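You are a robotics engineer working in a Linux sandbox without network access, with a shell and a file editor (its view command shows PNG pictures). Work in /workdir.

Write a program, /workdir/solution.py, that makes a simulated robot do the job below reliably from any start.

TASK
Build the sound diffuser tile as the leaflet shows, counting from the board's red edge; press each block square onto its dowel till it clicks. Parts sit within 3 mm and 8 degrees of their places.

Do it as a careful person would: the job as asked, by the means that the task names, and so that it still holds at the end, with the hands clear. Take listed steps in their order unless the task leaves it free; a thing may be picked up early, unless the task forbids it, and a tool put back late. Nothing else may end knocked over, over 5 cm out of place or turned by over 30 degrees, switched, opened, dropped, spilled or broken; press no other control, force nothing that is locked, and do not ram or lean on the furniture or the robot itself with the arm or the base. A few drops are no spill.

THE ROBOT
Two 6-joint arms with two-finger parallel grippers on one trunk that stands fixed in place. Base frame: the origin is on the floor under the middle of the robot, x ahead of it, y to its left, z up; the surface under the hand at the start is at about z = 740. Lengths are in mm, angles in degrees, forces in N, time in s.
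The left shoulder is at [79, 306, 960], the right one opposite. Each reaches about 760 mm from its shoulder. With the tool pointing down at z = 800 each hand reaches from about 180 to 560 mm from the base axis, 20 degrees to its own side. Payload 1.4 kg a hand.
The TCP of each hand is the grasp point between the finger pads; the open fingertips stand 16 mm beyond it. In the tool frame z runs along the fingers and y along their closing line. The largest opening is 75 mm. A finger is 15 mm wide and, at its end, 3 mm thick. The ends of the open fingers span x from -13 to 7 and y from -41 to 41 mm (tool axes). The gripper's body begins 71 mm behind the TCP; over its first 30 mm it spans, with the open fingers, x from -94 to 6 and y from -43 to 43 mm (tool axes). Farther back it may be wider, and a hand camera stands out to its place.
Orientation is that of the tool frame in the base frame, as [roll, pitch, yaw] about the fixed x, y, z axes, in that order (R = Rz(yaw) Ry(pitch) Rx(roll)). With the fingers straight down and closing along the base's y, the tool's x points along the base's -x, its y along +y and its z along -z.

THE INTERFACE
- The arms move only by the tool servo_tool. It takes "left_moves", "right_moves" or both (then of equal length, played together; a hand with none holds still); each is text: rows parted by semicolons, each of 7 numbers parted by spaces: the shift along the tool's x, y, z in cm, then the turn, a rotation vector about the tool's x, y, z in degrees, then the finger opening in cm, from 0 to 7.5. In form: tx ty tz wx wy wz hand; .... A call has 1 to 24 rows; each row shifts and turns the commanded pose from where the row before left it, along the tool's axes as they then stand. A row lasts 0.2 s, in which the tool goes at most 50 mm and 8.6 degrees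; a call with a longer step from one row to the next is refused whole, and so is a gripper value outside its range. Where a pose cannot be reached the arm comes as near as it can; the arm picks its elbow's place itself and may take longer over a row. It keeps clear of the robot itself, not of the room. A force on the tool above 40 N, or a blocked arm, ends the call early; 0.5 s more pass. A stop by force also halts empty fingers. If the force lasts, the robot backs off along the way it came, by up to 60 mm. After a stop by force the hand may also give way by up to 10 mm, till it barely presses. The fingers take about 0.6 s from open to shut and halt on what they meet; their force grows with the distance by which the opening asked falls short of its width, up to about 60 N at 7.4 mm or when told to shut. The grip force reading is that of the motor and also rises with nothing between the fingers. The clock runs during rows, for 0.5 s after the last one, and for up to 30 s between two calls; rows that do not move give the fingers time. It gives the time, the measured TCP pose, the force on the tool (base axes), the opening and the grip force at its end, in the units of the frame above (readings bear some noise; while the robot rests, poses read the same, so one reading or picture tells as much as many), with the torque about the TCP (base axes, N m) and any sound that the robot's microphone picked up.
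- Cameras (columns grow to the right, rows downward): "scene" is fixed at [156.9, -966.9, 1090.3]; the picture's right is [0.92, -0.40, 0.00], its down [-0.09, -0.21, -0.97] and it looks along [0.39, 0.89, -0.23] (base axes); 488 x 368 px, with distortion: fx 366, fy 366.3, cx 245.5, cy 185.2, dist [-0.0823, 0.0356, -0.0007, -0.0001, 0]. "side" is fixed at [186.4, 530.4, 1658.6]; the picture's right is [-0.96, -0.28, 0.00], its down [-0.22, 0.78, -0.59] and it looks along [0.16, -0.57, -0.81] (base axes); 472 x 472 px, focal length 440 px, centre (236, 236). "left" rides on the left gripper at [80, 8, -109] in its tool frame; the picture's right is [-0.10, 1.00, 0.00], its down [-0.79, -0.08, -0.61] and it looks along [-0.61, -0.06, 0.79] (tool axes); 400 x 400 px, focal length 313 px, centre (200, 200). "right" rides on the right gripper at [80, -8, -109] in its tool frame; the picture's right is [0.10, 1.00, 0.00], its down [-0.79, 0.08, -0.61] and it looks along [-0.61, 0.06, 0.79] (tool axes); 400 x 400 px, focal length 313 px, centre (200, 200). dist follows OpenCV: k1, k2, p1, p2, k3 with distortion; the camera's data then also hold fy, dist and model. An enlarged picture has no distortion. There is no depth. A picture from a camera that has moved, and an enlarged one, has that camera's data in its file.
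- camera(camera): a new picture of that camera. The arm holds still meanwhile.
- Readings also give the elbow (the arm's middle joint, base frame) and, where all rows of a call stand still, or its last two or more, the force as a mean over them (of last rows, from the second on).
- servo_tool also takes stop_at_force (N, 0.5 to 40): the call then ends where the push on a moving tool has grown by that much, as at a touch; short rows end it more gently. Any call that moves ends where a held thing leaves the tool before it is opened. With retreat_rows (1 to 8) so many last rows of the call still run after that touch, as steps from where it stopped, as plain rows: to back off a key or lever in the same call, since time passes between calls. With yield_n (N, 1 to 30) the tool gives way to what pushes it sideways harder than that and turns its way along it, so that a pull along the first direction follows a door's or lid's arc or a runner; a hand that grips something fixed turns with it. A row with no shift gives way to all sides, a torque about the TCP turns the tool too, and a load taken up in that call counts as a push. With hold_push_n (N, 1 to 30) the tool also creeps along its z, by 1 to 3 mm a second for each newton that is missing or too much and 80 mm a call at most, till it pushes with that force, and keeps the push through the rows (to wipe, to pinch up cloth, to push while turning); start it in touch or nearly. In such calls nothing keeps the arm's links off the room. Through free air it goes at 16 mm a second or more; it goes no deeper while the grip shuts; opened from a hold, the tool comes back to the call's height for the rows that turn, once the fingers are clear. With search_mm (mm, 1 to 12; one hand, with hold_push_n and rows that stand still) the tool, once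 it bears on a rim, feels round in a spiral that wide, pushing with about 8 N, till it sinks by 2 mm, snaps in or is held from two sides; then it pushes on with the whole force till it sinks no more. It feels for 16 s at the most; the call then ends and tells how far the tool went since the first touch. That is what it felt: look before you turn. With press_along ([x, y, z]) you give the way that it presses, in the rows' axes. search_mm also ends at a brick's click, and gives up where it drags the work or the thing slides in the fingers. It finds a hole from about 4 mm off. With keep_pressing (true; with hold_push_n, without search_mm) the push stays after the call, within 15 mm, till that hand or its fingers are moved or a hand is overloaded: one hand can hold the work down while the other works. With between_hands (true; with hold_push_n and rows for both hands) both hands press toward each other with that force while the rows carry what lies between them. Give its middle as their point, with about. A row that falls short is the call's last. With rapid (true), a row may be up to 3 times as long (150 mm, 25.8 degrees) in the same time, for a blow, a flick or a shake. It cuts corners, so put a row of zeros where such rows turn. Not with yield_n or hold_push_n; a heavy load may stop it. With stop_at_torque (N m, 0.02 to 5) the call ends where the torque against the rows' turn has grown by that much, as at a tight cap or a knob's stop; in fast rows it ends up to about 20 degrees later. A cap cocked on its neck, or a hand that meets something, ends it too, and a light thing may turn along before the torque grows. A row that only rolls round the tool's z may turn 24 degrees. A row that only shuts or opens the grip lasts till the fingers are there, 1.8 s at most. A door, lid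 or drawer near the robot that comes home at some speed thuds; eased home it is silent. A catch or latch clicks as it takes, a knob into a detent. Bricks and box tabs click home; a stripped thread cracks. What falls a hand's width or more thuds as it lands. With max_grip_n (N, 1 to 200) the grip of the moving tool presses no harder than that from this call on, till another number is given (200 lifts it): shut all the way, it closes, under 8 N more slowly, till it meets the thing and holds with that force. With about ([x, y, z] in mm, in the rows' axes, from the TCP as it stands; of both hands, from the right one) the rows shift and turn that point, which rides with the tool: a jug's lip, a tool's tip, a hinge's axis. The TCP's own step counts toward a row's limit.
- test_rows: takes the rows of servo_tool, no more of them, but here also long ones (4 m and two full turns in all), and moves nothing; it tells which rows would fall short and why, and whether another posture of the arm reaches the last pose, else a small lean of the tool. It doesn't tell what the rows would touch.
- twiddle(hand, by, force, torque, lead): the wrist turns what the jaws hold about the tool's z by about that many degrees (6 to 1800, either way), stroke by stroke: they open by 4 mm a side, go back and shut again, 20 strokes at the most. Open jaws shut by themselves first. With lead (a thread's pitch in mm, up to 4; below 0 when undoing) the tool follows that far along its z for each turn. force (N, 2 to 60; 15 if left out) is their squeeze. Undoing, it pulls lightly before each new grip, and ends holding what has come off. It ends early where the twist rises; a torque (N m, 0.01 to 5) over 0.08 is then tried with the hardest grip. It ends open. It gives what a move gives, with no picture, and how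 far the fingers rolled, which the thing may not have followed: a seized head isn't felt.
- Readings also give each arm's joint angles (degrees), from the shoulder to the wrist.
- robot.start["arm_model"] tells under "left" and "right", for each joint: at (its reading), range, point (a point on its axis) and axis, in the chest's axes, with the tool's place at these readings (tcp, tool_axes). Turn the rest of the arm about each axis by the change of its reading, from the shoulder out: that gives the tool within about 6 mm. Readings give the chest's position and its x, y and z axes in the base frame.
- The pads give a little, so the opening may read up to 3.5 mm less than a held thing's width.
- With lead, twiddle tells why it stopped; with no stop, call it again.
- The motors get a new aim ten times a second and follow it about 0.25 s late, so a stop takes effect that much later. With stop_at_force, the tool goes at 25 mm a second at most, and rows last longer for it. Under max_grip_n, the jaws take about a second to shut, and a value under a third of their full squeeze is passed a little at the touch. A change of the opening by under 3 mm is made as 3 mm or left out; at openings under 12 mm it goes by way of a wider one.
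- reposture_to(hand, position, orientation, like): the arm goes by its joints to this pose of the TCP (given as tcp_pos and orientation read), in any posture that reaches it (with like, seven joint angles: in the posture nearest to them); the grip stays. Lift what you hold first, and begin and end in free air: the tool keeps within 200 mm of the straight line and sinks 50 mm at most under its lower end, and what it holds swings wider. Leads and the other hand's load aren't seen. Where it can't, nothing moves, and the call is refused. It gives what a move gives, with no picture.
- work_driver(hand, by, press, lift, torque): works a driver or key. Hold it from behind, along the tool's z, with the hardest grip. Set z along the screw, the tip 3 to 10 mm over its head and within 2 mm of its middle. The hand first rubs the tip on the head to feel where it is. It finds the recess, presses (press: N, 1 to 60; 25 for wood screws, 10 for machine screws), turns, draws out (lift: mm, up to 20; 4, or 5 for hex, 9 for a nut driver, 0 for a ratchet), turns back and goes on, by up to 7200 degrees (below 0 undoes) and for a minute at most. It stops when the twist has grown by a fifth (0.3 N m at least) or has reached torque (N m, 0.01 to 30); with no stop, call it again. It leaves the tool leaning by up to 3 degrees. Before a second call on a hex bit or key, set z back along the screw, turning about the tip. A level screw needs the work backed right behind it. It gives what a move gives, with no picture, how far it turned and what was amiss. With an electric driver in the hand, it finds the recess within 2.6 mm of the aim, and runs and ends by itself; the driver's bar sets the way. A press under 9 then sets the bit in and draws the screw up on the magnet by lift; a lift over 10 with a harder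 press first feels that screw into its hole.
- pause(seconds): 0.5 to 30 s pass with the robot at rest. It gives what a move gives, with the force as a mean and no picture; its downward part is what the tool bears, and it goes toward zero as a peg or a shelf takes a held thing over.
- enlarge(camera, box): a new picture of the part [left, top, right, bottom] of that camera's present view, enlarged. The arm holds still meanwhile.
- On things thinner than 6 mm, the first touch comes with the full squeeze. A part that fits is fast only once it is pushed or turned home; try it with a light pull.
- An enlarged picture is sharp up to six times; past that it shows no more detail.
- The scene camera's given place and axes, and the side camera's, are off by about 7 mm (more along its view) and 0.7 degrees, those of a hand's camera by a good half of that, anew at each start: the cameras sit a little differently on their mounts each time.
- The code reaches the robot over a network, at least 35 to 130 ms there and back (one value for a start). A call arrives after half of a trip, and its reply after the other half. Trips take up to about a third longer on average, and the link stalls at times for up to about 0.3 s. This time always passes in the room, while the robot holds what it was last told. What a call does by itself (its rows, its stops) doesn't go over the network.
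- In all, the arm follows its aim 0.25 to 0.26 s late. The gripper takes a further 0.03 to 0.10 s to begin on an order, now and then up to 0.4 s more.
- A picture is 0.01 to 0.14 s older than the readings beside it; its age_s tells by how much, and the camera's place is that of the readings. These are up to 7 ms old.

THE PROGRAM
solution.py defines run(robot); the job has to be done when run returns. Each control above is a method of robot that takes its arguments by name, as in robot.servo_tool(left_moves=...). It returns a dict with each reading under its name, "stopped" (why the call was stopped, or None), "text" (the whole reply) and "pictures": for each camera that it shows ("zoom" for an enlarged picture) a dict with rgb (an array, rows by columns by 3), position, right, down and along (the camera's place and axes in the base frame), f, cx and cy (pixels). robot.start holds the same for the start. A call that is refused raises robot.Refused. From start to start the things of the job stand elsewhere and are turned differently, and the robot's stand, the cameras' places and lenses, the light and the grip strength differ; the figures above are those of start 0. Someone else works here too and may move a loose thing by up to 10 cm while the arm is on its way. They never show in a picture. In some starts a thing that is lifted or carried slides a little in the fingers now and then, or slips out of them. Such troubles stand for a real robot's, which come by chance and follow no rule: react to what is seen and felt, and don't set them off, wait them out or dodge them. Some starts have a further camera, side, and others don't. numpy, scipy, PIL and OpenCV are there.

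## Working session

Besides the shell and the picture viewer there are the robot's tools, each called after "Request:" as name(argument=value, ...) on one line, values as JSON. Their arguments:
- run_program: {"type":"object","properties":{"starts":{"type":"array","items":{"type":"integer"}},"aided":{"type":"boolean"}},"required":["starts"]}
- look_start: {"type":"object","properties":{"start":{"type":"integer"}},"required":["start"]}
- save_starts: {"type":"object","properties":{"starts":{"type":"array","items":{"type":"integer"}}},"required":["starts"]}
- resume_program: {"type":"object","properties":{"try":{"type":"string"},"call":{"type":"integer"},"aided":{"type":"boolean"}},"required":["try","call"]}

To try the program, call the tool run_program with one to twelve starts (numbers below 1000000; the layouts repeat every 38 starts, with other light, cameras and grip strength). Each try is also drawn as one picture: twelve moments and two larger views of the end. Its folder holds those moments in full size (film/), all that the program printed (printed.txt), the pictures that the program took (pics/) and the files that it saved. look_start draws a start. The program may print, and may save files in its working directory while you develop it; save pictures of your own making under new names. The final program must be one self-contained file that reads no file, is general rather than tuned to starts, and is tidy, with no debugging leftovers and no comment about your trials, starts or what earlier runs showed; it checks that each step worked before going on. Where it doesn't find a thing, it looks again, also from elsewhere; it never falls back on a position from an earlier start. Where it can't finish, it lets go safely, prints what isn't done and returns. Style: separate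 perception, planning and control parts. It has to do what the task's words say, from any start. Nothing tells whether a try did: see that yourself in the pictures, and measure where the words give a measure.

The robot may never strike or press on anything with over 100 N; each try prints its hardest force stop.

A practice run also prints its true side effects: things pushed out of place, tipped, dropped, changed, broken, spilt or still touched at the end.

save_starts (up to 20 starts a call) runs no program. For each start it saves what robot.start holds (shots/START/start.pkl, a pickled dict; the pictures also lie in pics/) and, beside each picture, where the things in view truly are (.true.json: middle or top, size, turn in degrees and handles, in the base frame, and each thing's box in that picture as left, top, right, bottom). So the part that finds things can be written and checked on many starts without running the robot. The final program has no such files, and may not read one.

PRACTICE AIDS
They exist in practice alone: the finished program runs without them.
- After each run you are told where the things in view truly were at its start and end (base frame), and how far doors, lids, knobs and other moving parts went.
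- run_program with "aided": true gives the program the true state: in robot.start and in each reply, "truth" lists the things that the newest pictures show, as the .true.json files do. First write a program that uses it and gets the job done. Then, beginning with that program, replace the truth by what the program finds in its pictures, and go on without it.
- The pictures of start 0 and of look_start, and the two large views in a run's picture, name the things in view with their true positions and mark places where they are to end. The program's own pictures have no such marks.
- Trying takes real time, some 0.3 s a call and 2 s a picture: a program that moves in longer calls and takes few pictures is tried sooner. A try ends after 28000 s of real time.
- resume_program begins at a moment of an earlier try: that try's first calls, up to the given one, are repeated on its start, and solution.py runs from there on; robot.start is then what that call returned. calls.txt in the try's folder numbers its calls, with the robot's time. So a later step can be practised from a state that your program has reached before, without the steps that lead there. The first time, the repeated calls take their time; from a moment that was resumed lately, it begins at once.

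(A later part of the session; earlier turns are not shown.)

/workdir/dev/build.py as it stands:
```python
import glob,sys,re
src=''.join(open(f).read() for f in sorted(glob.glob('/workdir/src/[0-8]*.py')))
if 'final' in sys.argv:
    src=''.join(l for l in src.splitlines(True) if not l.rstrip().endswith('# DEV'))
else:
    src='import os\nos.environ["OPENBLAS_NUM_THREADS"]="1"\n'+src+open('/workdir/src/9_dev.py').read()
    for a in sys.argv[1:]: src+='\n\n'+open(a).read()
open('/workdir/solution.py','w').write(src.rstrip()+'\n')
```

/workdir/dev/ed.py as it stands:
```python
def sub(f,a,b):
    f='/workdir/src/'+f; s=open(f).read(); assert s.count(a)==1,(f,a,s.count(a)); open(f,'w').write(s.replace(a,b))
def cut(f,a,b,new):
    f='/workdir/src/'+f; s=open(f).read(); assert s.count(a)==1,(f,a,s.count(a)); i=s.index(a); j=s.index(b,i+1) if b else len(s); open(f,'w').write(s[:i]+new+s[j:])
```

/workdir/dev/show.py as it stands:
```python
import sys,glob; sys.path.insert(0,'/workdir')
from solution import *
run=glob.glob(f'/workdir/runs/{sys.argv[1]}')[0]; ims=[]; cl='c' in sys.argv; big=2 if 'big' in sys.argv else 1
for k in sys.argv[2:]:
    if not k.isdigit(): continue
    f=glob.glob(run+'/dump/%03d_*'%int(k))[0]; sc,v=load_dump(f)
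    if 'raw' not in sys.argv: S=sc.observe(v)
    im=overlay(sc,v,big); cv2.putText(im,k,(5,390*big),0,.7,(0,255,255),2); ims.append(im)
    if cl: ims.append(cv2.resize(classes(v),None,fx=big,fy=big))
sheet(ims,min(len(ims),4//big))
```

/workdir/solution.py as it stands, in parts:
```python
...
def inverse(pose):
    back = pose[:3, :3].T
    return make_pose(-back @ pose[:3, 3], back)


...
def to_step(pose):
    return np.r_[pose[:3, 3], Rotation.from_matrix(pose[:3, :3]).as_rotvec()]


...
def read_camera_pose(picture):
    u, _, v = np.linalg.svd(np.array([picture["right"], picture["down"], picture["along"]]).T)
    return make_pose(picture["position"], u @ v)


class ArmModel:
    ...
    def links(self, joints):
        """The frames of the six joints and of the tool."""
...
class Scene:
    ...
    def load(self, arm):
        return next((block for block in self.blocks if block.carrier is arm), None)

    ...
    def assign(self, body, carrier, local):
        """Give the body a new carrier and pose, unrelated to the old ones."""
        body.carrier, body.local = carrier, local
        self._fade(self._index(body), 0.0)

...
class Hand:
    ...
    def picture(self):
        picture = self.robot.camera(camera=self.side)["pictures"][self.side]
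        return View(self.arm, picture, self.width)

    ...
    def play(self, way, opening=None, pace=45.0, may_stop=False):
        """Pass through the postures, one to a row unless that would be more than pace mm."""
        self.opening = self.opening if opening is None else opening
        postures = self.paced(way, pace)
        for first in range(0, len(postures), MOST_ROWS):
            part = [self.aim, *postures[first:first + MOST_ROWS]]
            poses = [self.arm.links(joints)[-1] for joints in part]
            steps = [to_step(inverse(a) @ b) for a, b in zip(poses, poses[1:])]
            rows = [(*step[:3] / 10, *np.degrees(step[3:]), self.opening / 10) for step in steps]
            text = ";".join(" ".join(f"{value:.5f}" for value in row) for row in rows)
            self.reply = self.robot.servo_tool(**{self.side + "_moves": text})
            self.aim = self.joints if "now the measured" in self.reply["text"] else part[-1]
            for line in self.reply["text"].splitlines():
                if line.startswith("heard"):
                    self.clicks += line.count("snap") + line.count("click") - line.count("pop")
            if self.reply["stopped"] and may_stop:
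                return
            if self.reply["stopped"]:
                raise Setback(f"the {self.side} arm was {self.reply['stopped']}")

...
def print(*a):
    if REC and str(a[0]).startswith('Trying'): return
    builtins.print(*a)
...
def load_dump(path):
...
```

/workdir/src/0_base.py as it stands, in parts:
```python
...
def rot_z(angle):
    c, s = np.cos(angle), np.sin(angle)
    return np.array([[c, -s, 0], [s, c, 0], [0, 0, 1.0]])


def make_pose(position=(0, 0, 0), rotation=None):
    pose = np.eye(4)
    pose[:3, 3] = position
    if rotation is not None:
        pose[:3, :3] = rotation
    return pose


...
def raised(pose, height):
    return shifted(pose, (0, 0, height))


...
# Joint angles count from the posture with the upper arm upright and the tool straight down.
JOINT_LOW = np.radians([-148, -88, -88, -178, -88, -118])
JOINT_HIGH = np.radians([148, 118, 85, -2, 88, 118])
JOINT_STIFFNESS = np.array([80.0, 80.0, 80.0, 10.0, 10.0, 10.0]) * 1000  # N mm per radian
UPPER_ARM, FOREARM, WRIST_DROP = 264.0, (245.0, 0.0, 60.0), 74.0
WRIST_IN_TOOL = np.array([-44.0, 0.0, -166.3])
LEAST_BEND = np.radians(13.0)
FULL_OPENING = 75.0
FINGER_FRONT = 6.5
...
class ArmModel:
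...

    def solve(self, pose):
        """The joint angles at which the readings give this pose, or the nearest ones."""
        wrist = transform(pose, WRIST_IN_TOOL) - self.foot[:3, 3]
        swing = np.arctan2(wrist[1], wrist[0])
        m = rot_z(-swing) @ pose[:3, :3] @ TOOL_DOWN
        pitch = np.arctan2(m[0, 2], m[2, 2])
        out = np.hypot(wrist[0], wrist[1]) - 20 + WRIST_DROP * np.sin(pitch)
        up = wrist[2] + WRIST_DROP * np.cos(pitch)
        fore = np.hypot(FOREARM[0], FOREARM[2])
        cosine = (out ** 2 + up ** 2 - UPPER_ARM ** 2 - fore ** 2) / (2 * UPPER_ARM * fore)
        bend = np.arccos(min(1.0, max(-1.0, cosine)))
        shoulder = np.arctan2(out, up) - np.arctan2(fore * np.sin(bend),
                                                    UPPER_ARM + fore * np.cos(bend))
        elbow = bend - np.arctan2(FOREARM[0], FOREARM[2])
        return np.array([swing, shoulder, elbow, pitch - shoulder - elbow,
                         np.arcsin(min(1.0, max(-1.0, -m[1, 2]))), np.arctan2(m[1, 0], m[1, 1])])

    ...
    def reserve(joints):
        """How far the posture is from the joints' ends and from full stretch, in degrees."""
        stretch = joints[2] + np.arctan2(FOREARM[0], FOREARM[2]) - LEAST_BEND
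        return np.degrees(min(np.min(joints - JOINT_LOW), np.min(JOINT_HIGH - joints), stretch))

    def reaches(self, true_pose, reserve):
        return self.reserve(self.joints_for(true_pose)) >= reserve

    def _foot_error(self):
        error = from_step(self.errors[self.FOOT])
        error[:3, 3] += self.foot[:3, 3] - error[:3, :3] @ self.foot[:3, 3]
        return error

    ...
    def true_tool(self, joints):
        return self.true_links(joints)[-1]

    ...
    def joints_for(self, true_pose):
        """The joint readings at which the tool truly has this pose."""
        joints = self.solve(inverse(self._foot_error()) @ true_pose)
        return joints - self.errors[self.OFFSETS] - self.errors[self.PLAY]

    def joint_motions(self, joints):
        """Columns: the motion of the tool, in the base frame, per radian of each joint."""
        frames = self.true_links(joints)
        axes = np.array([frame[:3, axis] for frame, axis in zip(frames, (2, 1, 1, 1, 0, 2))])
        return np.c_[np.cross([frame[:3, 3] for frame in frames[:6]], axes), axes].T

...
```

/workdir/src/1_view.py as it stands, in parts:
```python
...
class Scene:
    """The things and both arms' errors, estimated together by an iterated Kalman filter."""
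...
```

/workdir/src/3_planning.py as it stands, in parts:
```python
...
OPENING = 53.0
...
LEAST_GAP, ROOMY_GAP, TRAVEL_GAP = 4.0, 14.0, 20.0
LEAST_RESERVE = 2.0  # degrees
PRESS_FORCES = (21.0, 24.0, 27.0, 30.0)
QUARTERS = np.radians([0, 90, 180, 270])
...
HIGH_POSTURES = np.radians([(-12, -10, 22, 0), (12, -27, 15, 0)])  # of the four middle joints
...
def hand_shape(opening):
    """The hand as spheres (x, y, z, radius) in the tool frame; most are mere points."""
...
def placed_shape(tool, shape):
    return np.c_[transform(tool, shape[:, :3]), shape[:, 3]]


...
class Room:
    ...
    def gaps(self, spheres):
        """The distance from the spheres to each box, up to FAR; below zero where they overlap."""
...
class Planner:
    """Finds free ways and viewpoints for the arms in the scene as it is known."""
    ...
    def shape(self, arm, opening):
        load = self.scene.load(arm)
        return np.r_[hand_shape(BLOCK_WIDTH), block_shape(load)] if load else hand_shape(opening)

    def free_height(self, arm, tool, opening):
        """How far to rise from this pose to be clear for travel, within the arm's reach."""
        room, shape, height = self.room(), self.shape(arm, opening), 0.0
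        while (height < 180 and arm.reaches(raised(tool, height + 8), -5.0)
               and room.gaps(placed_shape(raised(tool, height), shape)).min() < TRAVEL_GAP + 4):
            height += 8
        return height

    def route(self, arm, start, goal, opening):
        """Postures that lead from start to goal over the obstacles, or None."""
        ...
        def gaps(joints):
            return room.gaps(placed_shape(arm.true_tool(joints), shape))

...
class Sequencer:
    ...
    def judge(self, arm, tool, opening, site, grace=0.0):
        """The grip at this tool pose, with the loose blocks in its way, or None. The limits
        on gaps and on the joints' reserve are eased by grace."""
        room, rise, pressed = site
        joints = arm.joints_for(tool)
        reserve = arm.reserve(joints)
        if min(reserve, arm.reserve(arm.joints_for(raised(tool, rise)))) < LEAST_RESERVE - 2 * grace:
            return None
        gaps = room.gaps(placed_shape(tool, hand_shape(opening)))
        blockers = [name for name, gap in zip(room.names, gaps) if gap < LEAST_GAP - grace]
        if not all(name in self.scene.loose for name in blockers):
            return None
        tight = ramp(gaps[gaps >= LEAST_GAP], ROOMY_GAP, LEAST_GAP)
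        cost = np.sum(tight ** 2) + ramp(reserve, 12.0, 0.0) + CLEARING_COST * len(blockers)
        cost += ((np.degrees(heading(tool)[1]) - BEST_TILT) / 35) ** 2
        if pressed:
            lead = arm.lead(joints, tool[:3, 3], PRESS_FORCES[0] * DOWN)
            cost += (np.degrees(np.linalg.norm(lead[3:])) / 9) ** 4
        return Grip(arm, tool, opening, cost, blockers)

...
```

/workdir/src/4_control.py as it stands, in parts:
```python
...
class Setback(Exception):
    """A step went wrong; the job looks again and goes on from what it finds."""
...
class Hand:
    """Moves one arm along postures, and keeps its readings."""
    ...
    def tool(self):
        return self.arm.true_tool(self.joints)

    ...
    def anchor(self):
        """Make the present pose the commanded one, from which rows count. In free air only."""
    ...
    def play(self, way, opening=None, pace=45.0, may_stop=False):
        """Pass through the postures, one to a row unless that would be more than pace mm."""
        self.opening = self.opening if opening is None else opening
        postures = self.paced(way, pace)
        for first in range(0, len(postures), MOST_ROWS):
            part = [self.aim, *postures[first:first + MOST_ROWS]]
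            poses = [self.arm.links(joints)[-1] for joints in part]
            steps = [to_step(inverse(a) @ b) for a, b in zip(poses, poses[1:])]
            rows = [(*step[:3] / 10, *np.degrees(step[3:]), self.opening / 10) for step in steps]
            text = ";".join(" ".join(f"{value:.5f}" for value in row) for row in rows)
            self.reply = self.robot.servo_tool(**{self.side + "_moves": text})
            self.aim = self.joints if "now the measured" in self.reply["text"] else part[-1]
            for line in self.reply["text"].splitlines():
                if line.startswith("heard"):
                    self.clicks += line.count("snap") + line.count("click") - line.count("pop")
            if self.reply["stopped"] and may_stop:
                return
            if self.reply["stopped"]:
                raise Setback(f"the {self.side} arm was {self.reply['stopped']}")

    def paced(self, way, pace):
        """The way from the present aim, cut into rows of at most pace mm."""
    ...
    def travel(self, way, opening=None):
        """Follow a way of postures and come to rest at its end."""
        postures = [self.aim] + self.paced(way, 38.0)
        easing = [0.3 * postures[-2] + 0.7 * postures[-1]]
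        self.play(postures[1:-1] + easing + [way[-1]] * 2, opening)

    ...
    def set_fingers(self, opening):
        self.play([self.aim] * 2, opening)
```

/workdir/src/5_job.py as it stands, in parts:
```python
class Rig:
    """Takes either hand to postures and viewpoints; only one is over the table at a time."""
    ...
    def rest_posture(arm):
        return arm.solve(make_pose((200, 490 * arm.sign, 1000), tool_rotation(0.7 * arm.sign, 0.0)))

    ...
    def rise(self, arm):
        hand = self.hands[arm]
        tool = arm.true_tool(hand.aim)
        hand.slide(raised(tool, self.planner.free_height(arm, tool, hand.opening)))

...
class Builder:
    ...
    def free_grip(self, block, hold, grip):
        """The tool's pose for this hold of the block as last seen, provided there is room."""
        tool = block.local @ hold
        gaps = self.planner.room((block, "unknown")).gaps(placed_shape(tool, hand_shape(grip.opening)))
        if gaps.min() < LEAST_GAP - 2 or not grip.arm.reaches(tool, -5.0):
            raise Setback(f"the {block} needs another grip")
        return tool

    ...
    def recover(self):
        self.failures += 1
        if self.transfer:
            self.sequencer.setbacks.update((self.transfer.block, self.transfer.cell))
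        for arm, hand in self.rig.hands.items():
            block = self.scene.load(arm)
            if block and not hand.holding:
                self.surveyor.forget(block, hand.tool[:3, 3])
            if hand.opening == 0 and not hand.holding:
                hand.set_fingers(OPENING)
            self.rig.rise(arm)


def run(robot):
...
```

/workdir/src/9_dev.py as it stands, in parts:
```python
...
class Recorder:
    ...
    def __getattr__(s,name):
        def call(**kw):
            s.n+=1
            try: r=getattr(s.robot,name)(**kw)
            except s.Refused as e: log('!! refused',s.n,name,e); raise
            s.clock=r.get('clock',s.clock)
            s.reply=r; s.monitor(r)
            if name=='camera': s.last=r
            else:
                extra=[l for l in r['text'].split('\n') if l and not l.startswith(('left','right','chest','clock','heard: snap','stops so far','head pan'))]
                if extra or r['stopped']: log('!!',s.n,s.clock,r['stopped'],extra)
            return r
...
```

```bash
cd /workdir && python3 dev/build.py; python3 - <<'E'
import sys,glob; sys.path.insert(0,'/workdir')
from solution import *
for k in range(102,118):
    f=glob.glob(f'/workdir/runs/016_start3/dump/%03d_*'%k)[0]; sc,v=load_dump(f); a=v.arm
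    print(k,a.side,np.degrees(v.joints),np.degrees(a.errors[:6]),a.errors[6:9],a.errors[12:15],v.picture.get('age_s'))
E
python3 dev/show.py 016_start3 raw 105 106 107 109 112 113 115 116
```

```text
102 left [-67.2  23.7 -15.1 -16.2  13.7  71.3] [-0.1  0.6  0.2  1.8 -0.9  0.8] [-2.5  1.8  1.7] [ 2.8 -4.3  1. ] 0.016
103 left [-52.9  31.8 -13.2 -28.9  11.4  56.4] [-0.1  0.6  0.2  1.8 -0.8  0.8] [-2.5  1.8  1.7] [ 2.8 -4.3  1. ] 0.02
104 left [-52.7  34.1  -6.5 -38.   11.7  56.5] [-0.1  0.6  0.2  1.8 -0.8  0.7] [-2.5  1.8  1.7] [ 2.8 -4.3  1. ] 0.015
105 right [-12.6  39.4 -21.2 -47.8  13.2  23.3] [-0.   0.7  0.3  3.6 -1.9 -1.1] [-1.2  0.2  1.6] [-1.4 -1.2  1.7] 0.014
106 right [-10.2  67.4 -63.8 -33.2  12.3  21.3] [-0.   0.7  0.3  3.6 -1.9 -1.1] [-1.3  0.3  1.6] [-1.4 -1.2  1.7] 0.02
107 right [-12.5  42.6 -22.2 -47.   13.5  23.5] [-0.   0.7  0.3  3.6 -1.9 -1.1] [-1.3  0.3  1.6] [-1.4 -1.2  1.7] 0.022
108 right [ -7.8  42.3 -36.2 -32.5   2.    0.6] [-0.   0.7  0.3  3.6 -1.9 -1.1] [-1.3  0.3  1.6] [-1.4 -1.2  1.7] 0.035
109 right [ -9.9  67.6 -63.9 -33.4  12.   20.3] [-0.   0.7  0.3  3.6 -1.9 -1.1] [-1.3  0.3  1.6] [-1.4 -1.2  1.7] 0.021
110 right [-12.2  42.6 -22.5 -47.2  12.8  22.3] [-0.   0.7  0.3  3.6 -1.9 -1.1] [-1.3  0.3  1.6] [-1.4 -1.2  1.7] 0.023
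111 right [ -7.6  42.6 -37.  -31.9   2.1   0.6] [-0.   0.7  0.3  3.6 -1.9 -1.1] [-1.3  0.3  1.6] [-1.4 -1.2  1.7] 0.016
112 right [-11.6  45.3 -26.9 -48.5  12.6  22. ] [-0.   0.7  0.3  3.6 -1.9 -1.1] [-1.3  0.3  1.6] [-1.4 -1.2  1.7] 0.045
113 right [-12.1  44.  -22.2 -52.9  13.3  22.4] [-0.   0.7  0.3  3.6 -1.9 -1.1] [-1.2  0.4  1.6] [-1.4 -1.2  1.7] 0.044
114 right [-11.1  56.5 -40.3 -51.4  14.6  20.5] [-0.   0.7  0.3  3.6 -1.9 -1.1] [-1.2  0.4  1.6] [-1.4 -1.2  1.7] 0.027
115 right [ -4.3   1.6  15.9 -18.1  23.6 100.9] [-0.   0.7  0.3  3.6 -1.9 -1.1] [-1.3  0.4  1.6] [-1.4 -1.2  1.7] 0.045Traceback (most recent call last):
  File "<stdin>", line 4, in <module>
IndexError: list index out of range
Traceback (most recent call last):
  File "/workdir/dev/show.py", line 6, in <module>
    f=glob.glob(run+'/dump/%03d_*'%int(k))[0]; sc,v=load_dump(f)
      ~~~~~~~~~~~~~~~~~~~~~~~~~~~~~~~~~~~~^^^
IndexError: list index out of range
```

View /workdir/view/a.png

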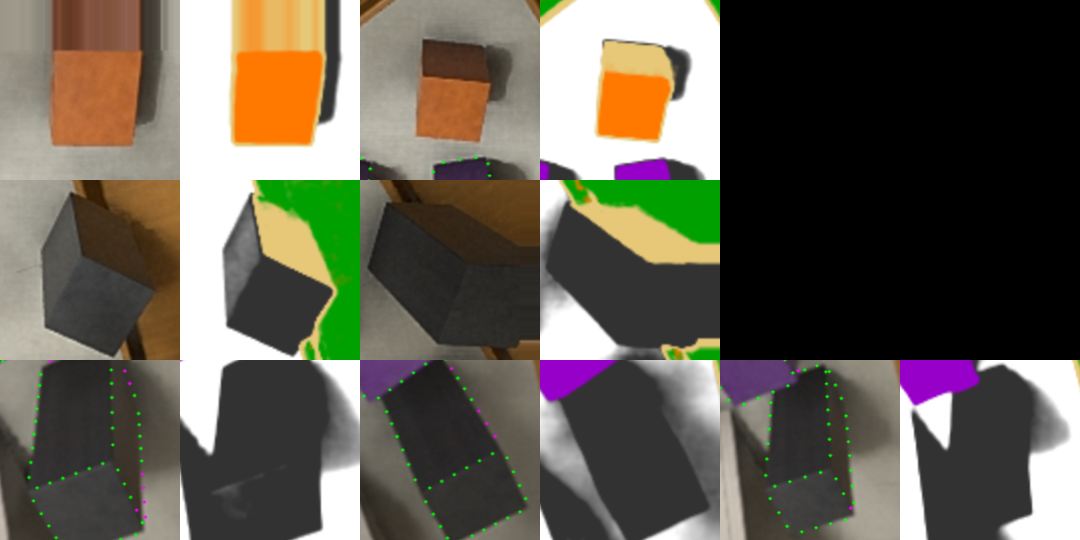

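```bash
cd /workdir && python3 dev/show.py 016_start3 raw 105 106 107 108 110 112 114 115
```

```text
(no output)
```

View /workdir/view/a.png

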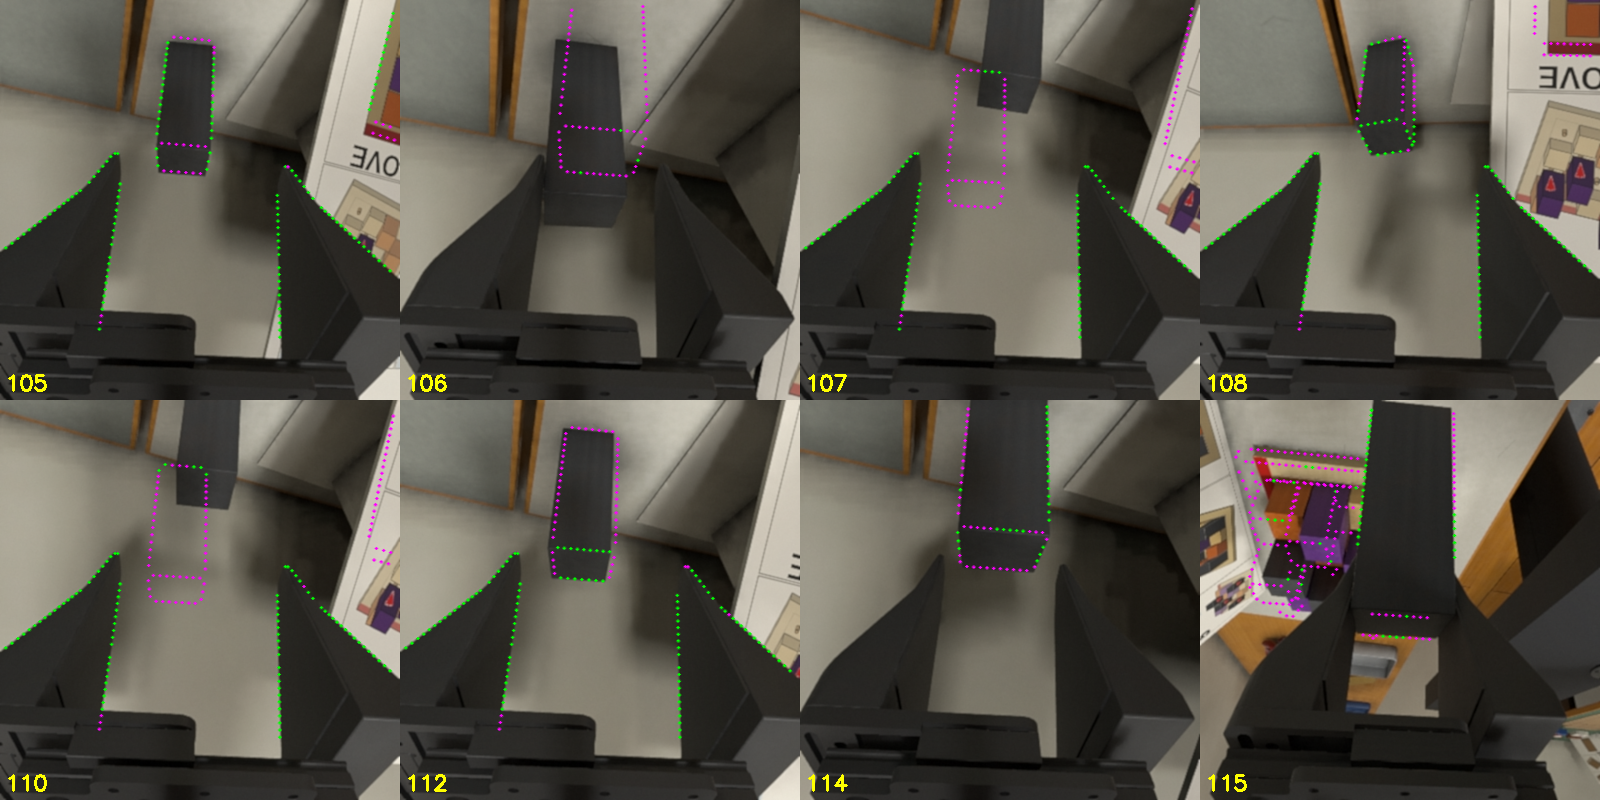

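```bash
cd /workdir && sed -n '485,523p' runs/016_start3/calls.txt | tr '\n' ';' | sed 's/servo_tool/S/g; s/ s / /g'; echo; python3 - <<'E'
import sys,glob; sys.path.insert(0,'/workdir')
from solution import *
for k in (105,106,107,110,112):
    f=glob.glob(f'/workdir/runs/016_start3/dump/%03d_*'%k)[0]; sc,v=load_dump(f); a=v.arm
    P=read_camera_pose(v.picture); Q=a.links(v.joints)[-1]@a.mount
    print(k,P[:3,3],P[:3,2]*100,to_step(inverse(P)@Q),{k:x for k,x in v.picture.items() if k not in('rgb','position','right','down','along')}, [(t['name'],t.get('box')) for t in v.truth if 'grey' in t['name']])
E
ls runs/016_start3/pics | tail -30 | tr '\n' ' '
```

```text
485 894.7 S;486 900.1 S;487 903.7 S;488 903.8 camera;489 906.4 S;490 907.8 S;491 907.9 camera;492 909.0 S;493 909.8 S;494 911.5 S;495 911.6 camera;496 913.6 S;497 913.6 camera;498 916.1 S;499 917.5 S;500 917.6 camera;501 918.6 S;502 919.4 S;503 921.3 S;504 921.4 camera;505 923.2 S;506 923.2 camera;507 924.4 S;508 925.2 S;509 927.1 S;510 927.1 camera;511 928.3 S;512 929.1 S;513 930.5 S;514 930.6 camera;515 932.8 S;516 934.6 S;517 934.7 camera;518 936.8 S;519 938.5 S;520 940.9 S;521 944.4 S;522 944.5 camera;523 948.3 S;
105 [ 454.5 -430.1  965.9] [ 89.5  28.1 -34.6] [ 0. -0.  0. -0. -0.  0.] {'f': 312.6, 'cx': 200.0, 'cy': 200.0, 'age_s': 0.014} [('grey block', None), ('grey block', None), ('grey block', None), ('grey block', None)]
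106 [ 529.3 -423.   927.2] [ 89.1  28.6 -35.2] [-0.  0.  0. -0. -0. -0.] {'f': 312.6, 'cx': 200.0, 'cy': 200.0, 'age_s': 0.02} [('grey block', None), ('grey block', None), ('grey block', None), ('grey block', None)]
107 [ 455.6 -430.2  948.3] [ 87.5  29.1 -38.6] [-0. -0.  0. -0.  0. -0.] {'f': 312.6, 'cx': 200.0, 'cy': 200.0, 'age_s': 0.022} [('grey block', None), ('grey block', None), ('grey block', None), ('grey block', None)]
110 [ 457.1 -426.1  949.2] [ 88.2  27.5 -38.4] [ 0. -0. -0.  0.  0. -0.] {'f': 312.6, 'cx': 200.0, 'cy': 200.0, 'age_s': 0.023} [('grey block', None), ('grey block', None), ('grey block', None), ('grey block', None)]
112 [ 476.4 -425.3  946.8] [ 89.8  27.4 -34.3] [ 0.  0. -0.  0.  0. -0.] {'f': 312.6, 'cx': 200.0, 'cy': 200.0, 'age_s': 0.045} [('grey block', None), ('grey block', None), ('grey block', None), ('grey block', None)]
547_right.json 547_right.png 549_right.json 549_right.png 552_right.json 552_right.png 556_right.json 556_right.png 558_right.json 558_right.png 562_right.json 562_right.png 566_right.json 566_right.png 569_right.json 569_right.png 574_right.json 574_right.png 576_right.json 576_right.png 578_right.json 578_right.png 581_right.json 581_right.png 583_right.json 583_right.png 585_right.json 585_right.png 587_right.json 587_right.png 
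```

```bash
cd /workdir && cat > exp/e4.py <<'E'
def run(robot):
    def rep(r): print(r['clock'],r['right_tcp_pos'],r['right_orientation'],r['right_joint angles'],r['right_contact_force'])
    print([l for l in robot.start['text'].split('\n') if l.startswith('right hand')]); rep(robot.start); ims=[]
    for i in range(4):
        r=robot.camera(camera='right'); p=r['pictures']['right']; print(p['position'],p['along'],p['age_s']); ims.append(np.array(p['rgb'])[...,::-1])
        if i: rep(robot.pause(seconds=0.5))
    cv2.imwrite('seq.png',np.hstack(ims))
E
python3 dev/build.py exp/e4.py
```

```text
(no output)
```

Request:
resume_program(try="016_start3", call=494, aided=true)

```text
start 3: the program ran to its end; ended at 915 s after 7 calls; force stops 0; side effects: none; picture: runs/018_start3/film.png
truly, at the start (base frame, mm): dowel board middle [393.0, -93.0, 756.0], turned -85.0 degrees; purple block middle [295.0, 64.0, 780.0], turned 39.0 degrees; beige block middle [524.0, 205.0, 755.0], turned 131.0 degrees; grey block middle [654.0, -381.0, 792.0], turned -168.0 degrees; orange block middle [379.0, -253.0, 767.0], turned -125.0 degrees; beige block middle [477.0, -248.0, 755.0], turned 135.0 degrees; grey block middle [460.0, 78.0, 792.0], turned -7.0 degrees; orange block middle [275.0, 173.0, 767.0], turned -132.0 degrees; purple block middle [266.0, -253.0, 780.0], turned -52.0 degrees; orange block middle [395.0, 56.0, 767.0], turned -109.0 degrees; purple block middle [351.0, 133.0, 780.0], turned 64.0 degrees; beige block middle [239.0, -130.0, 755.0], turned 91.0 degrees; grey block middle [470.0, -314.0, 792.0], turned 170.0 degrees; orange block middle [343.0, -341.0, 767.0], turned -135.0 degrees; beige block middle [243.0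, -10.0, 755.0], turned -82.0 degrees; grey block middle [413.0, 232.0, 792.0], turned 45.0 degrees
truly, at the end (base frame, mm): dowel board middle [392.0, -92.0, 756.0], turned -84.0 degrees; purple block middle [374.0, -114.0, 800.0], turned 96.0 degrees; beige block middle [449.0, -67.0, 775.0], turned 95.0 degrees; grey block middle [653.0, -381.0, 792.0], turned -171.0 degrees; orange block middle [457.0, -146.0, 788.0], turned 6.0 degrees; beige block middle [334.0, -118.0, 775.0], turned -174.0 degrees; grey block middle [409.0, -71.0, 813.0], turned 5.0 degrees; orange block middle [366.0, -35.0, 788.0], turned 5.0 degrees; purple block middle [417.0, -150.0, 800.0], turned 5.0 degrees; orange block middle [330.0, -78.0, 788.0], turned -85.0 degrees; purple block middle [445.0, -27.0, 800.0], turned -174.0 degrees; beige block middle [406.0, -31.0, 775.0], turned 95.0 degrees; grey block middle [453.0, -107.0, 813.0], turned 5.0 degrees; orange block middle [413.0, -110.0, 788.0], turned -84.0 degrees; beige block middle [377.0, -154.0, 775.0], turned -85.0 degrees; grey block middle [326.0, -38.0, 813.0], turned 95.0 degrees
[]
911.5 [574.8, -392.2, 898.0] [179.5, 30.3, -165.9] [-12.5, 42.2, 0.0, 67.5, 43.0, 76.5, -23.5] [10.5, -2.7, 0.2]
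[ 455.9 -430.3  949.2] [ 0.9  0.3 -0.4] 0.025
[ 455.2 -430.1  947.1] [ 0.9  0.3 -0.4] 0.015
912.8 [577.3, -392.6, 903.2] [-179.9, 31.2, -165.6] [-12.5, 41.6, 0.0, 67.6, 42.4, 76.5, -23.5] [8.5, -1.7, 0.9]
[ 458.2 -431.   954.9] [ 0.9  0.3 -0.4] 0.034
913.9 [575.3, -392.6, 900.5] [179.9, 30.8, -165.7] [-12.5, 41.6, 0.0, 68.0, 42.4, 76.5, -23.5] [9.0, -1.3, 0.9]
[ 456.6 -430.4  953.2] [ 0.9  0.3 -0.4] 0.029
915.1 [575.2, -392.6, 900.5] [179.9, 30.8, -165.8] [-12.5, 41.6, 0.0, 68.1, 42.3, 76.5, -23.5] [8.6, -1.3, 1.3]
```

```bash
cd /workdir && python3 -c "
import cv2,glob,numpy as np
a=cv2.imread('runs/018_start3/seq.png'); fs=sorted(glob.glob('runs/018_start3/film/*')); print(fs[-4:]); b=cv2.imread(fs[0]); print(b.shape)
a=cv2.resize(a,None,fx=.6,fy=.6); b=cv2.resize(b,(960,int(960*b.shape[0]/b.shape[1]))); cv2.imwrite('view/a.png',np.vstack([a,b]))"
```

```text
['runs/018_start3/film/08_533s.png', 'runs/018_start3/film/09_731s.png', 'runs/018_start3/film/10_814s.png', 'runs/018_start3/film/11_915s.png']
(400, 640, 3)
```

View /workdir/view/a.png

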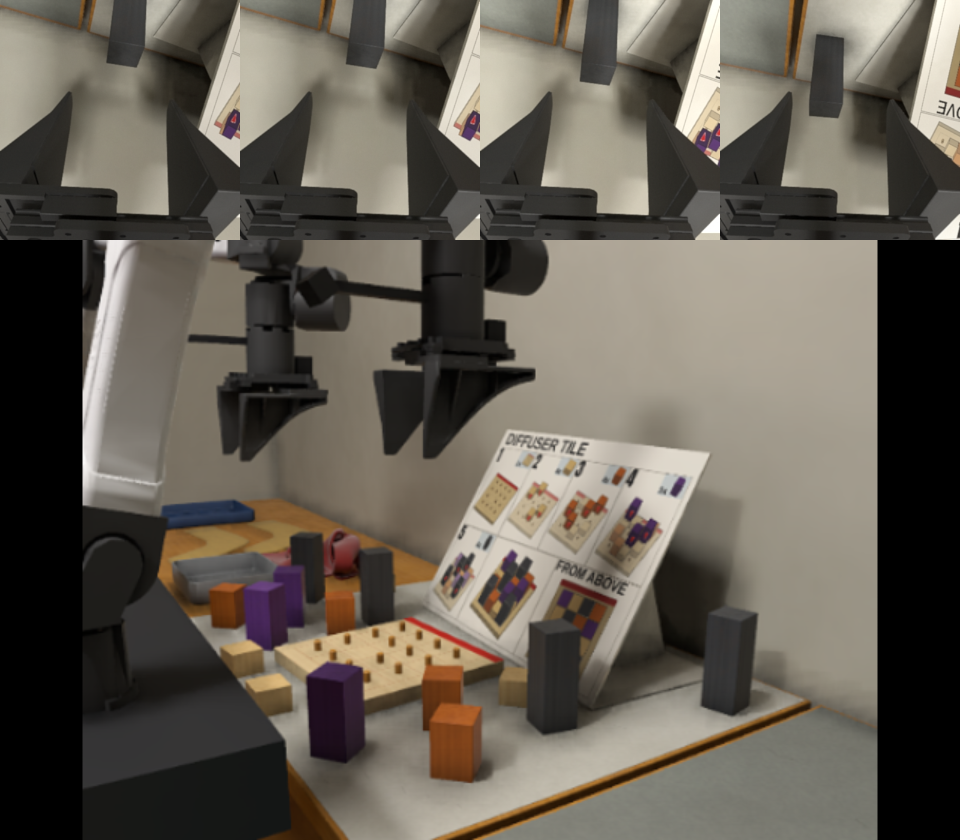

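```bash
cd /workdir && cat > exp/e4.py <<'E'
def run(robot):
    ims=[]
    for i in range(5):
        r=robot.camera(camera='right'); p=r['pictures']['right']; q=robot.camera(camera='scene')['pictures']['scene']
        ims.append(np.vstack([cv2.resize(np.array(x['rgb'])[...,::-1],(320,h)) for x,h in ((p,320),(q,242))]))
        r=robot.pause(seconds=0.5); print(r['clock'],r['right_tcp_pos'],r['right_elbow'],r['right_ft_torque'])
    cv2.imwrite('seq.png',np.hstack(ims))
E
python3 dev/build.py exp/e4.py
```

```text
(no output)
```

Request:
resume_program(try="016_start3", call=494)

```text
start 3: the program ran to its end; ended at 918 s after 15 calls; force stops 0; side effects: none; picture: runs/019_start3/film.png
truly, at the start (base frame, mm): dowel board middle [393.0, -93.0, 756.0], turned -85.0 degrees; purple block middle [295.0, 64.0, 780.0], turned 39.0 degrees; beige block middle [524.0, 205.0, 755.0], turned 131.0 degrees; grey block middle [654.0, -381.0, 792.0], turned -168.0 degrees; orange block middle [379.0, -253.0, 767.0], turned -125.0 degrees; beige block middle [477.0, -248.0, 755.0], turned 135.0 degrees; grey block middle [460.0, 78.0, 792.0], turned -7.0 degrees; orange block middle [275.0, 173.0, 767.0], turned -132.0 degrees; purple block middle [266.0, -253.0, 780.0], turned -52.0 degrees; orange block middle [395.0, 56.0, 767.0], turned -109.0 degrees; purple block middle [351.0, 133.0, 780.0], turned 64.0 degrees; beige block middle [239.0, -130.0, 755.0], turned 91.0 degrees; grey block middle [470.0, -314.0, 792.0], turned 170.0 degrees; orange block middle [343.0, -341.0, 767.0], turned -135.0 degrees; beige block middle [243.0, -10.0, 755.0], turned -82.0 degrees; grey block middle [413.0, 232.0, 792.0], turned 45.0 degrees
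truly, at the end (base frame, mm): dowel board middle [392.0, -92.0, 756.0], turned -84.0 degrees; purple block middle [374.0, -114.0, 800.0], turned 96.0 degrees; beige block middle [449.0, -67.0, 775.0], turned 95.0 degrees; grey block middle [653.0, -381.0, 792.0], turned -171.0 degrees; orange block middle [457.0, -146.0, 788.0], turned 6.0 degrees; beige block middle [334.0, -118.0, 775.0], turned -174.0 degrees; grey block middle [409.0, -71.0, 813.0], turned 5.0 degrees; orange block middle [366.0, -35.0, 788.0], turned 5.0 degrees; purple block middle [417.0, -150.0, 800.0], turned 5.0 degrees; orange block middle [330.0, -78.0, 788.0], turned -85.0 degrees; purple block middle [445.0, -27.0, 800.0], turned -174.0 degrees; beige block middle [406.0, -31.0, 775.0], turned 95.0 degrees; grey block middle [453.0, -107.0, 813.0], turned 5.0 degrees; orange block middle [413.0, -110.0, 788.0], turned -84.0 degrees; beige block middle [377.0, -154.0, 775.0], turned -85.0 degrees; grey block middle [326.0, -38.0, 813.0], turned 95.0 degrees
912.8 [577.4, -392.8, 903.2] [251.0, -342.0, 1157.0] [-0.02, 0.11, -0.04]
914.0 [575.5, -392.2, 900.5] [251.0, -342.0, 1157.0] [0.02, 0.11, -0.03]
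915.2 [575.4, -392.2, 900.5] [251.0, -342.0, 1157.0] [0.01, 0.11, -0.01]
916.5 [575.3, -392.2, 900.5] [251.0, -342.0, 1157.0] [0.03, 0.08, -0.05]
917.7 [575.3, -392.3, 900.6] [251.0, -342.0, 1157.0] [0.01, 0.06, -0.02]
```

```bash
cd /workdir && cp runs/019_start3/seq.png view/a.png
```

```text
(no output)
```

View /workdir/view/a.png

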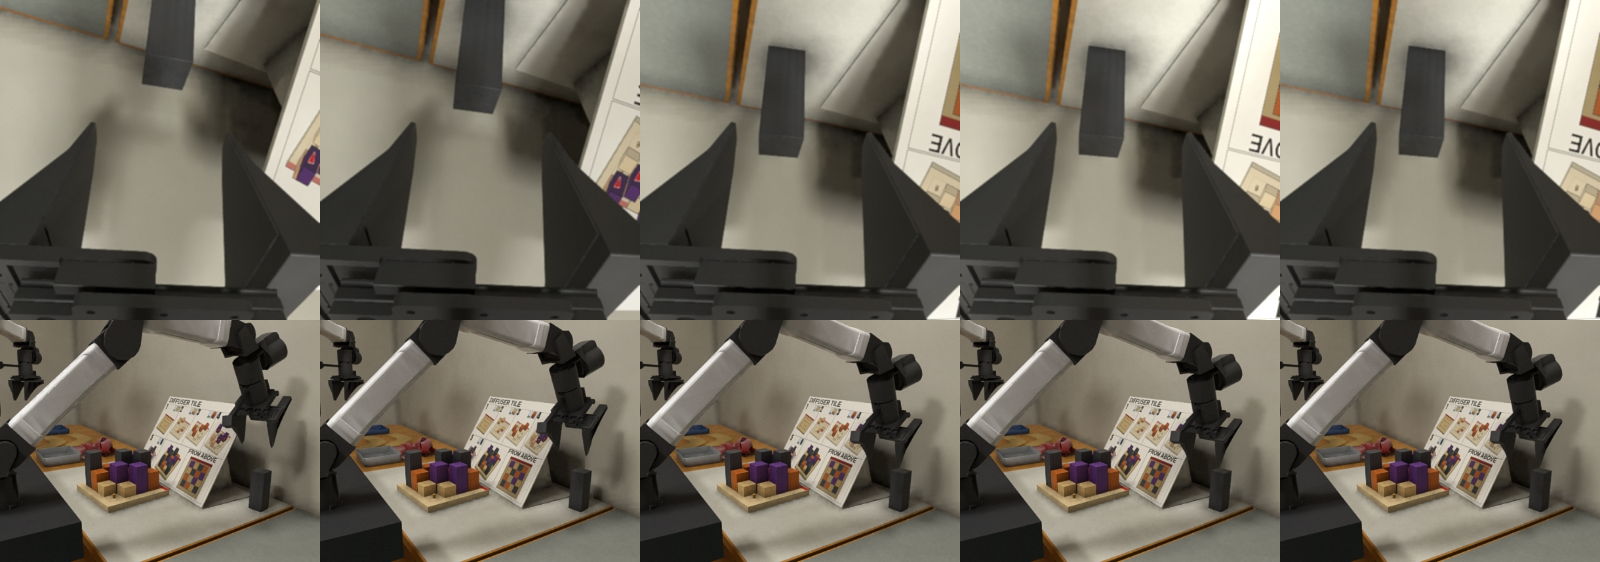

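```bash
cd /workdir && cat > exp/e3.py <<'E'
def run(robot):
    sc=Scene(robot.start); arm=sc.arms['right']; h=Hand(robot,arm); h.anchor()
    base=np.radians([-50,25,-20,-35,0,0.])
    def shift(tag):
        msg=[l[:150] for l in h.reply['text'].split('\n') if l.startswith('right hand')]; j=h.joints
        a=h.picture(); h.reply=robot.pause(seconds=3); b=h.picture()
        g=lambda v: np.float32(v.rgb[:150].mean(2))
        d,q=cv2.phaseCorrelate(g(a),g(b),cv2.createHanningWindow((400,150),cv2.CV_32F))
        print(tag,np.round(d,1),round(q,2),'read moved',np.degrees(h.joints-j)[1:4],'off',np.degrees(h.joints-h.aim)[1:4],msg)
    h.travel([base]); shift('base')
    for bend in (30,20,14,10,7,4):
        e=bend-76.2; q=np.radians([-50,25+(-20-e)*.62,e,-35+(-20-e)*.38,0,0])
        h.travel([q]); shift(bend); h.travel([base]); shift('  back')
E
python3 dev/build.py exp/e3.py
```

```text
(no output)
```

Request:
run_program(starts=[3], aided=true)

```text
start 3: the program ran to its end; ended at 74 s after 53 calls; force stops 0; side effects: none; picture: runs/020_start3/film.png
truly, at the start (base frame, mm): dowel board middle [393.0, -93.0, 756.0], turned -85.0 degrees; purple block middle [295.0, 64.0, 780.0], turned 39.0 degrees; beige block middle [524.0, 205.0, 755.0], turned 131.0 degrees; grey block middle [654.0, -381.0, 792.0], turned -168.0 degrees; orange block middle [379.0, -253.0, 767.0], turned -125.0 degrees; beige block middle [477.0, -248.0, 755.0], turned 135.0 degrees; grey block middle [460.0, 78.0, 792.0], turned -7.0 degrees; orange block middle [275.0, 173.0, 767.0], turned -132.0 degrees; purple block middle [266.0, -253.0, 780.0], turned -52.0 degrees; orange block middle [395.0, 56.0, 767.0], turned -109.0 degrees; purple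 block middle [351.0, 133.0, 780.0], turned 64.0 degrees; beige block middle [239.0, -130.0, 755.0], turned 91.0 degrees; grey block middle [470.0, -314.0, 792.0], turned 170.0 degrees; orange block middle [343.0, -341.0, 767.0], turned -135.0 degrees; beige block middle [243.0, -10.0, 755.0], turned -82.0 degrees; grey block middle [413.0, 232.0, 792.0], turned 45.0 degrees
truly, at the end (base frame, mm): dowel board middle [393.0, -93.0, 756.0], turned -85.0 degrees; purple block middle [295.0, 64.0, 780.0], turned 39.0 degrees; beige block middle [524.0, 205.0, 755.0], turned 131.0 degrees; grey block middle [654.0, -381.0, 792.0], turned -168.0 degrees; orange block middle [379.0, -253.0, 767.0], turned -125.0 degrees; beige block middle [477.0, -248.0, 755.0], turned 135.0 degrees; grey block middle [460.0, 78.0, 792.0], turned -7.0 degrees; orange block middle [275.0, 173.0, 767.0], turned -132.0 degrees; purple block middle [266.0, -253.0, 780.0], turned -52.0 degrees; orange block middle [395.0, 56.0, 767.0], turned -109.0 degrees; purple block middle [351.0, 133.0, 780.0], turned 64.0 degrees; beige block middle [239.0, -130.0, 755.0], turned 91.0 degrees; grey block middle [470.0, -314.0, 792.0], turned 170.0 degrees; orange block middle [343.0, -341.0, 767.0], turned -135.0 degrees; beige block middle [243.0, -10.0, 755.0], turned -82.0 degrees; grey block middle [413.0, 232.0, 792.0], turned 45.0 degrees
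base [ 0.1 -0.1] 1.0 read moved [ 0.  -0.1  0. ] off [-0.6  0.7 -0.1] []
30 [ 0.1 -0.1] 0.96 read moved [ 0.  -0.1  0. ] off [-1.1  1.8 -1.3] []
  back [-0.   0.1] 0.97 read moved [-0.   0.1 -0. ] off [ 0.7 -0.5  0.3] []
20 [ 0.  -0.1] 0.95 read moved [-0.3  0.5 -0.4] off [-0.3  0.2 -0.3] []
  back [0.1 0. ] 0.99 read moved [-0.  0. -0.] off [ 0.7 -0.7  0.6] []
14 [ 0.1 -1. ] 0.96 read moved [ 0.2 -0.6  0.2] off [-0.4  1.5 -0.9] []
  back [-0.1 -0. ] 1.0 read moved [-0.  0. -0.] off [ 0.8 -0.3  0.1] []
10 [ 0.4 -8. ] 0.81 read moved [-0.4  0.2 -0.5] off [-1.6  3.9 -2.1] []
  back [-0.3  7. ] 0.81 read moved [-0.1  1.  -0.1] off [ 0.4 -0.   0. ] []
7 [  0.8 -20.7] 0.43 read moved [ 0.7 -0.7  0.6] off [-0.7  1.1 -0.6] []
  back [-0.2 25.8] 0.29 read moved [0.1 0.4 0.1] off [ 0.1 -0.2  0.2] []
4 [ 0.4 -4.4] 0.89 read moved [-0.4  1.1 -0.4] off [-2.4  5.  -2.6] []
  back [-0.6 11.8] 0.66 read moved [-0.   0.6 -0.1] off [ 0.6 -0.9  0.3] []
```

```bash
cd /workdir && python3 - <<'E'
import sys; sys.path.insert(0,'dev')
from ed import *
sub('0_base.py','''JOINT_LOW = np.radians([-148, -88, -88, -178, -88, -118])
JOINT_HIGH = np.radians([148, 118, 85, -2, 88, 118])
''','''# The elbow is kept well short of straight, where the arm strays from its readings.
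JOINT_LOW = np.radians([-147, -87, -58, -177, -87, -117])
JOINT_HIGH = np.radians([147, 117, 84, -3, 87, 117])
''')
sub('0_base.py','''LEAST_BEND = np.radians(13.0)
''','''ELBOW_BEND = np.arctan2(FOREARM[0], FOREARM[2])  # from straight, at a joint angle of zero
''')
sub('0_base.py','''    def solve(self, pose):
''','''    def solve(self, pose, least_bend=0.0):
''')
sub('0_base.py','''        bend = np.arccos(min(1.0, max(-1.0, cosine)))
''','''        bend = max(np.arccos(min(1.0, max(-1.0, cosine))), least_bend)
''')
sub('0_base.py','''        elbow = bend - np.arctan2(FOREARM[0], FOREARM[2])
''','''        elbow = bend - ELBOW_BEND
''')
cut('0_base.py','''        """How far the posture is from''','''    def reaches''','''        """How far the posture is from the joints' ends, in degrees; the elbow's count half."""
        return np.degrees(min(np.min((joints - JOINT_LOW) * (1, 1, 0.5, 1, 1, 1)),
                              np.min(JOINT_HIGH - joints)))

''')
sub('0_base.py','''    def reaches(self, true_pose, reserve):''','''    def reaches(self, true_pose, reserve=0.1):''')
cut('0_base.py','''        """The joint readings at which the tool truly''','''    def joint_motions''','''        """The joint readings at which the tool truly has this pose, or is stretched toward it."""
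        offsets = self.errors[self.OFFSETS] + self.errors[self.PLAY]
        least_bend = ELBOW_BEND + JOINT_LOW[2] + offsets[2]
        return self.solve(inverse(self._foot_error()) @ true_pose, least_bend) - offsets

''')
sub('3_planning.py','raised(tool, height + 8), -5.0)','raised(tool, height + 8), 1.0)')
sub('3_planning.py','LEAST_RESERVE - 2 * grace','LEAST_RESERVE - grace')
sub('3_planning.py','LEAST_RESERVE = 2.0','LEAST_RESERVE = 2.6')
sub('5_job.py','reaches(tool, -5.0)','reaches(tool)')
sub('4_control.py','''        postures = self.paced(way, pace)
        for first''','''        postures = self.paced(np.clip(way, JOINT_LOW, JOINT_HIGH), pace)
        for first''')
sub('4_control.py','''            if self.reply["stopped"] and may_stop:
                return
            if self.reply["stopped"]:
                raise Setback(f"the {self.side} arm was {self.reply['stopped']}")
''','''            if "out of reach" in self.reply["text"] or "short by" in self.reply["text"]:
                self.aim = self.joints
                raise Setback(f"the {self.side} arm fell short of its aim")
            if self.reply["stopped"] and may_stop:
                return
            if self.reply["stopped"]:
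                raise Setback(f"the {self.side} arm was {self.reply['stopped']}")
''')
sub('5_job.py','''                hand.set_fingers(OPENING)
            self.rig.rise(arm)
''','''                hand.set_fingers(OPENING)
            self.rig.rise(arm)
            hand.anchor()
''')
sub('9_dev.py','''if l and not l.startswith(('left','right','chest','clock','heard: snap','stops so far','head pan'))]''','''if l and l!='heard: snap' and not l.startswith(('left_','right_','left joints','right joints','chest','clock','stops so far','head pan'))]''')
E
python3 dev/build.py; cat > /tmp/p.py <<'E'
import sys,glob; sys.path.insert(0,'/workdir')
from solution import *
sc,v=load_dump(sorted(glob.glob('/workdir/runs/016_start10/dump/*'))[-1]); arm=v.arm; b=sc.load(arm)
seat=[sc.board.seat((0,0),'purple')@make_pose(rotation=rot_z(q)) for q in QUARTERS]; tool=min((s@inverse(b.local) for s in seat),key=lambda t:np.linalg.norm(t[:3,:3]-v.tool[:3,:3]))
sc.assign(b,sc.board,inverse(sc.board.local)@seat[0]); pl=Planner(sc)
h=pl.free_height(arm,tool,53); j=arm.joints_for(raised(tool,h)); print(h,np.degrees(j),np.degrees(v.joints))
room=pl.room()
for name,goal in [('rest',Rig.rest_posture(arm))]+[('hub',np.r_[j[0],x,j[5]]) for x in HIGH_POSTURES]:
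  for s in (0,.05,.1,.2,.45,.7,1):
    t=arm.true_tool(j+s*(goal-j)); g=room.gaps(placed_shape(t,hand_shape(53))); print(name,s,t[:3,3],{str(n)[:18]:round(x) for n,x in zip(room.names,g) if x<25})
print(pl.route(arm,j,Rig.rest_posture(arm),53))
E
python3 /tmp/p.py
```

```text
8.0 [-27.2  66.6 -55.6 -22.8 -24.  -64.4] [-26.9  66.1 -53.7 -24.1 -23.9 -64.7]
rest 0 [529.9  19.2 839.3] {'unknown': -23, 'purple block': 7}
rest 0.05 [539.7  58.6 852.3] {'unknown': -11, 'purple block': 11}
rest 0.1 [545.6  98.2 865.1] {'unknown': 2}
rest 0.2 [546.2 176.2 889.6] {}
rest 0.45 [488.  348.2 943. ] {}
rest 0.7 [370.3 459.9 981.3] {}
rest 1 [ 207.9  495.3 1002.5] {}
hub 0 [529.9  19.2 839.3] {'unknown': -23, 'purple block': 7}
hub 0.05 [522.2  26.8 861.9] {'unknown': 0, 'purple block': 5}
hub 0.1 [513.4  35.2 884.1] {'unknown': 22}
hub 0.2 [492.4  53.6 926.7] {}
hub 0.45 [ 422.1  109.  1019.5] {}
hub 0.7 [ 332.7  174.4 1087.1] {}
hub 1 [ 213.2  259.1 1128.7] {}
hub 0 [529.9  19.2 839.3] {'unknown': -23, 'purple block': 7}
hub 0.05 [524.5  25.7 855.4] {'unknown': -7, 'purple block': 2}
hub 0.1 [518.6  32.6 871.4] {'unknown': 9, 'purple block': 14}
hub 0.2 [504.8  47.4 902.7] {}
hub 0.45 [460.8  89.5 976.1] {}
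hub 0.7 [ 404.6  137.9 1040.2] {}
hub 1 [ 325.3  201.9 1101.5] {}
None
```

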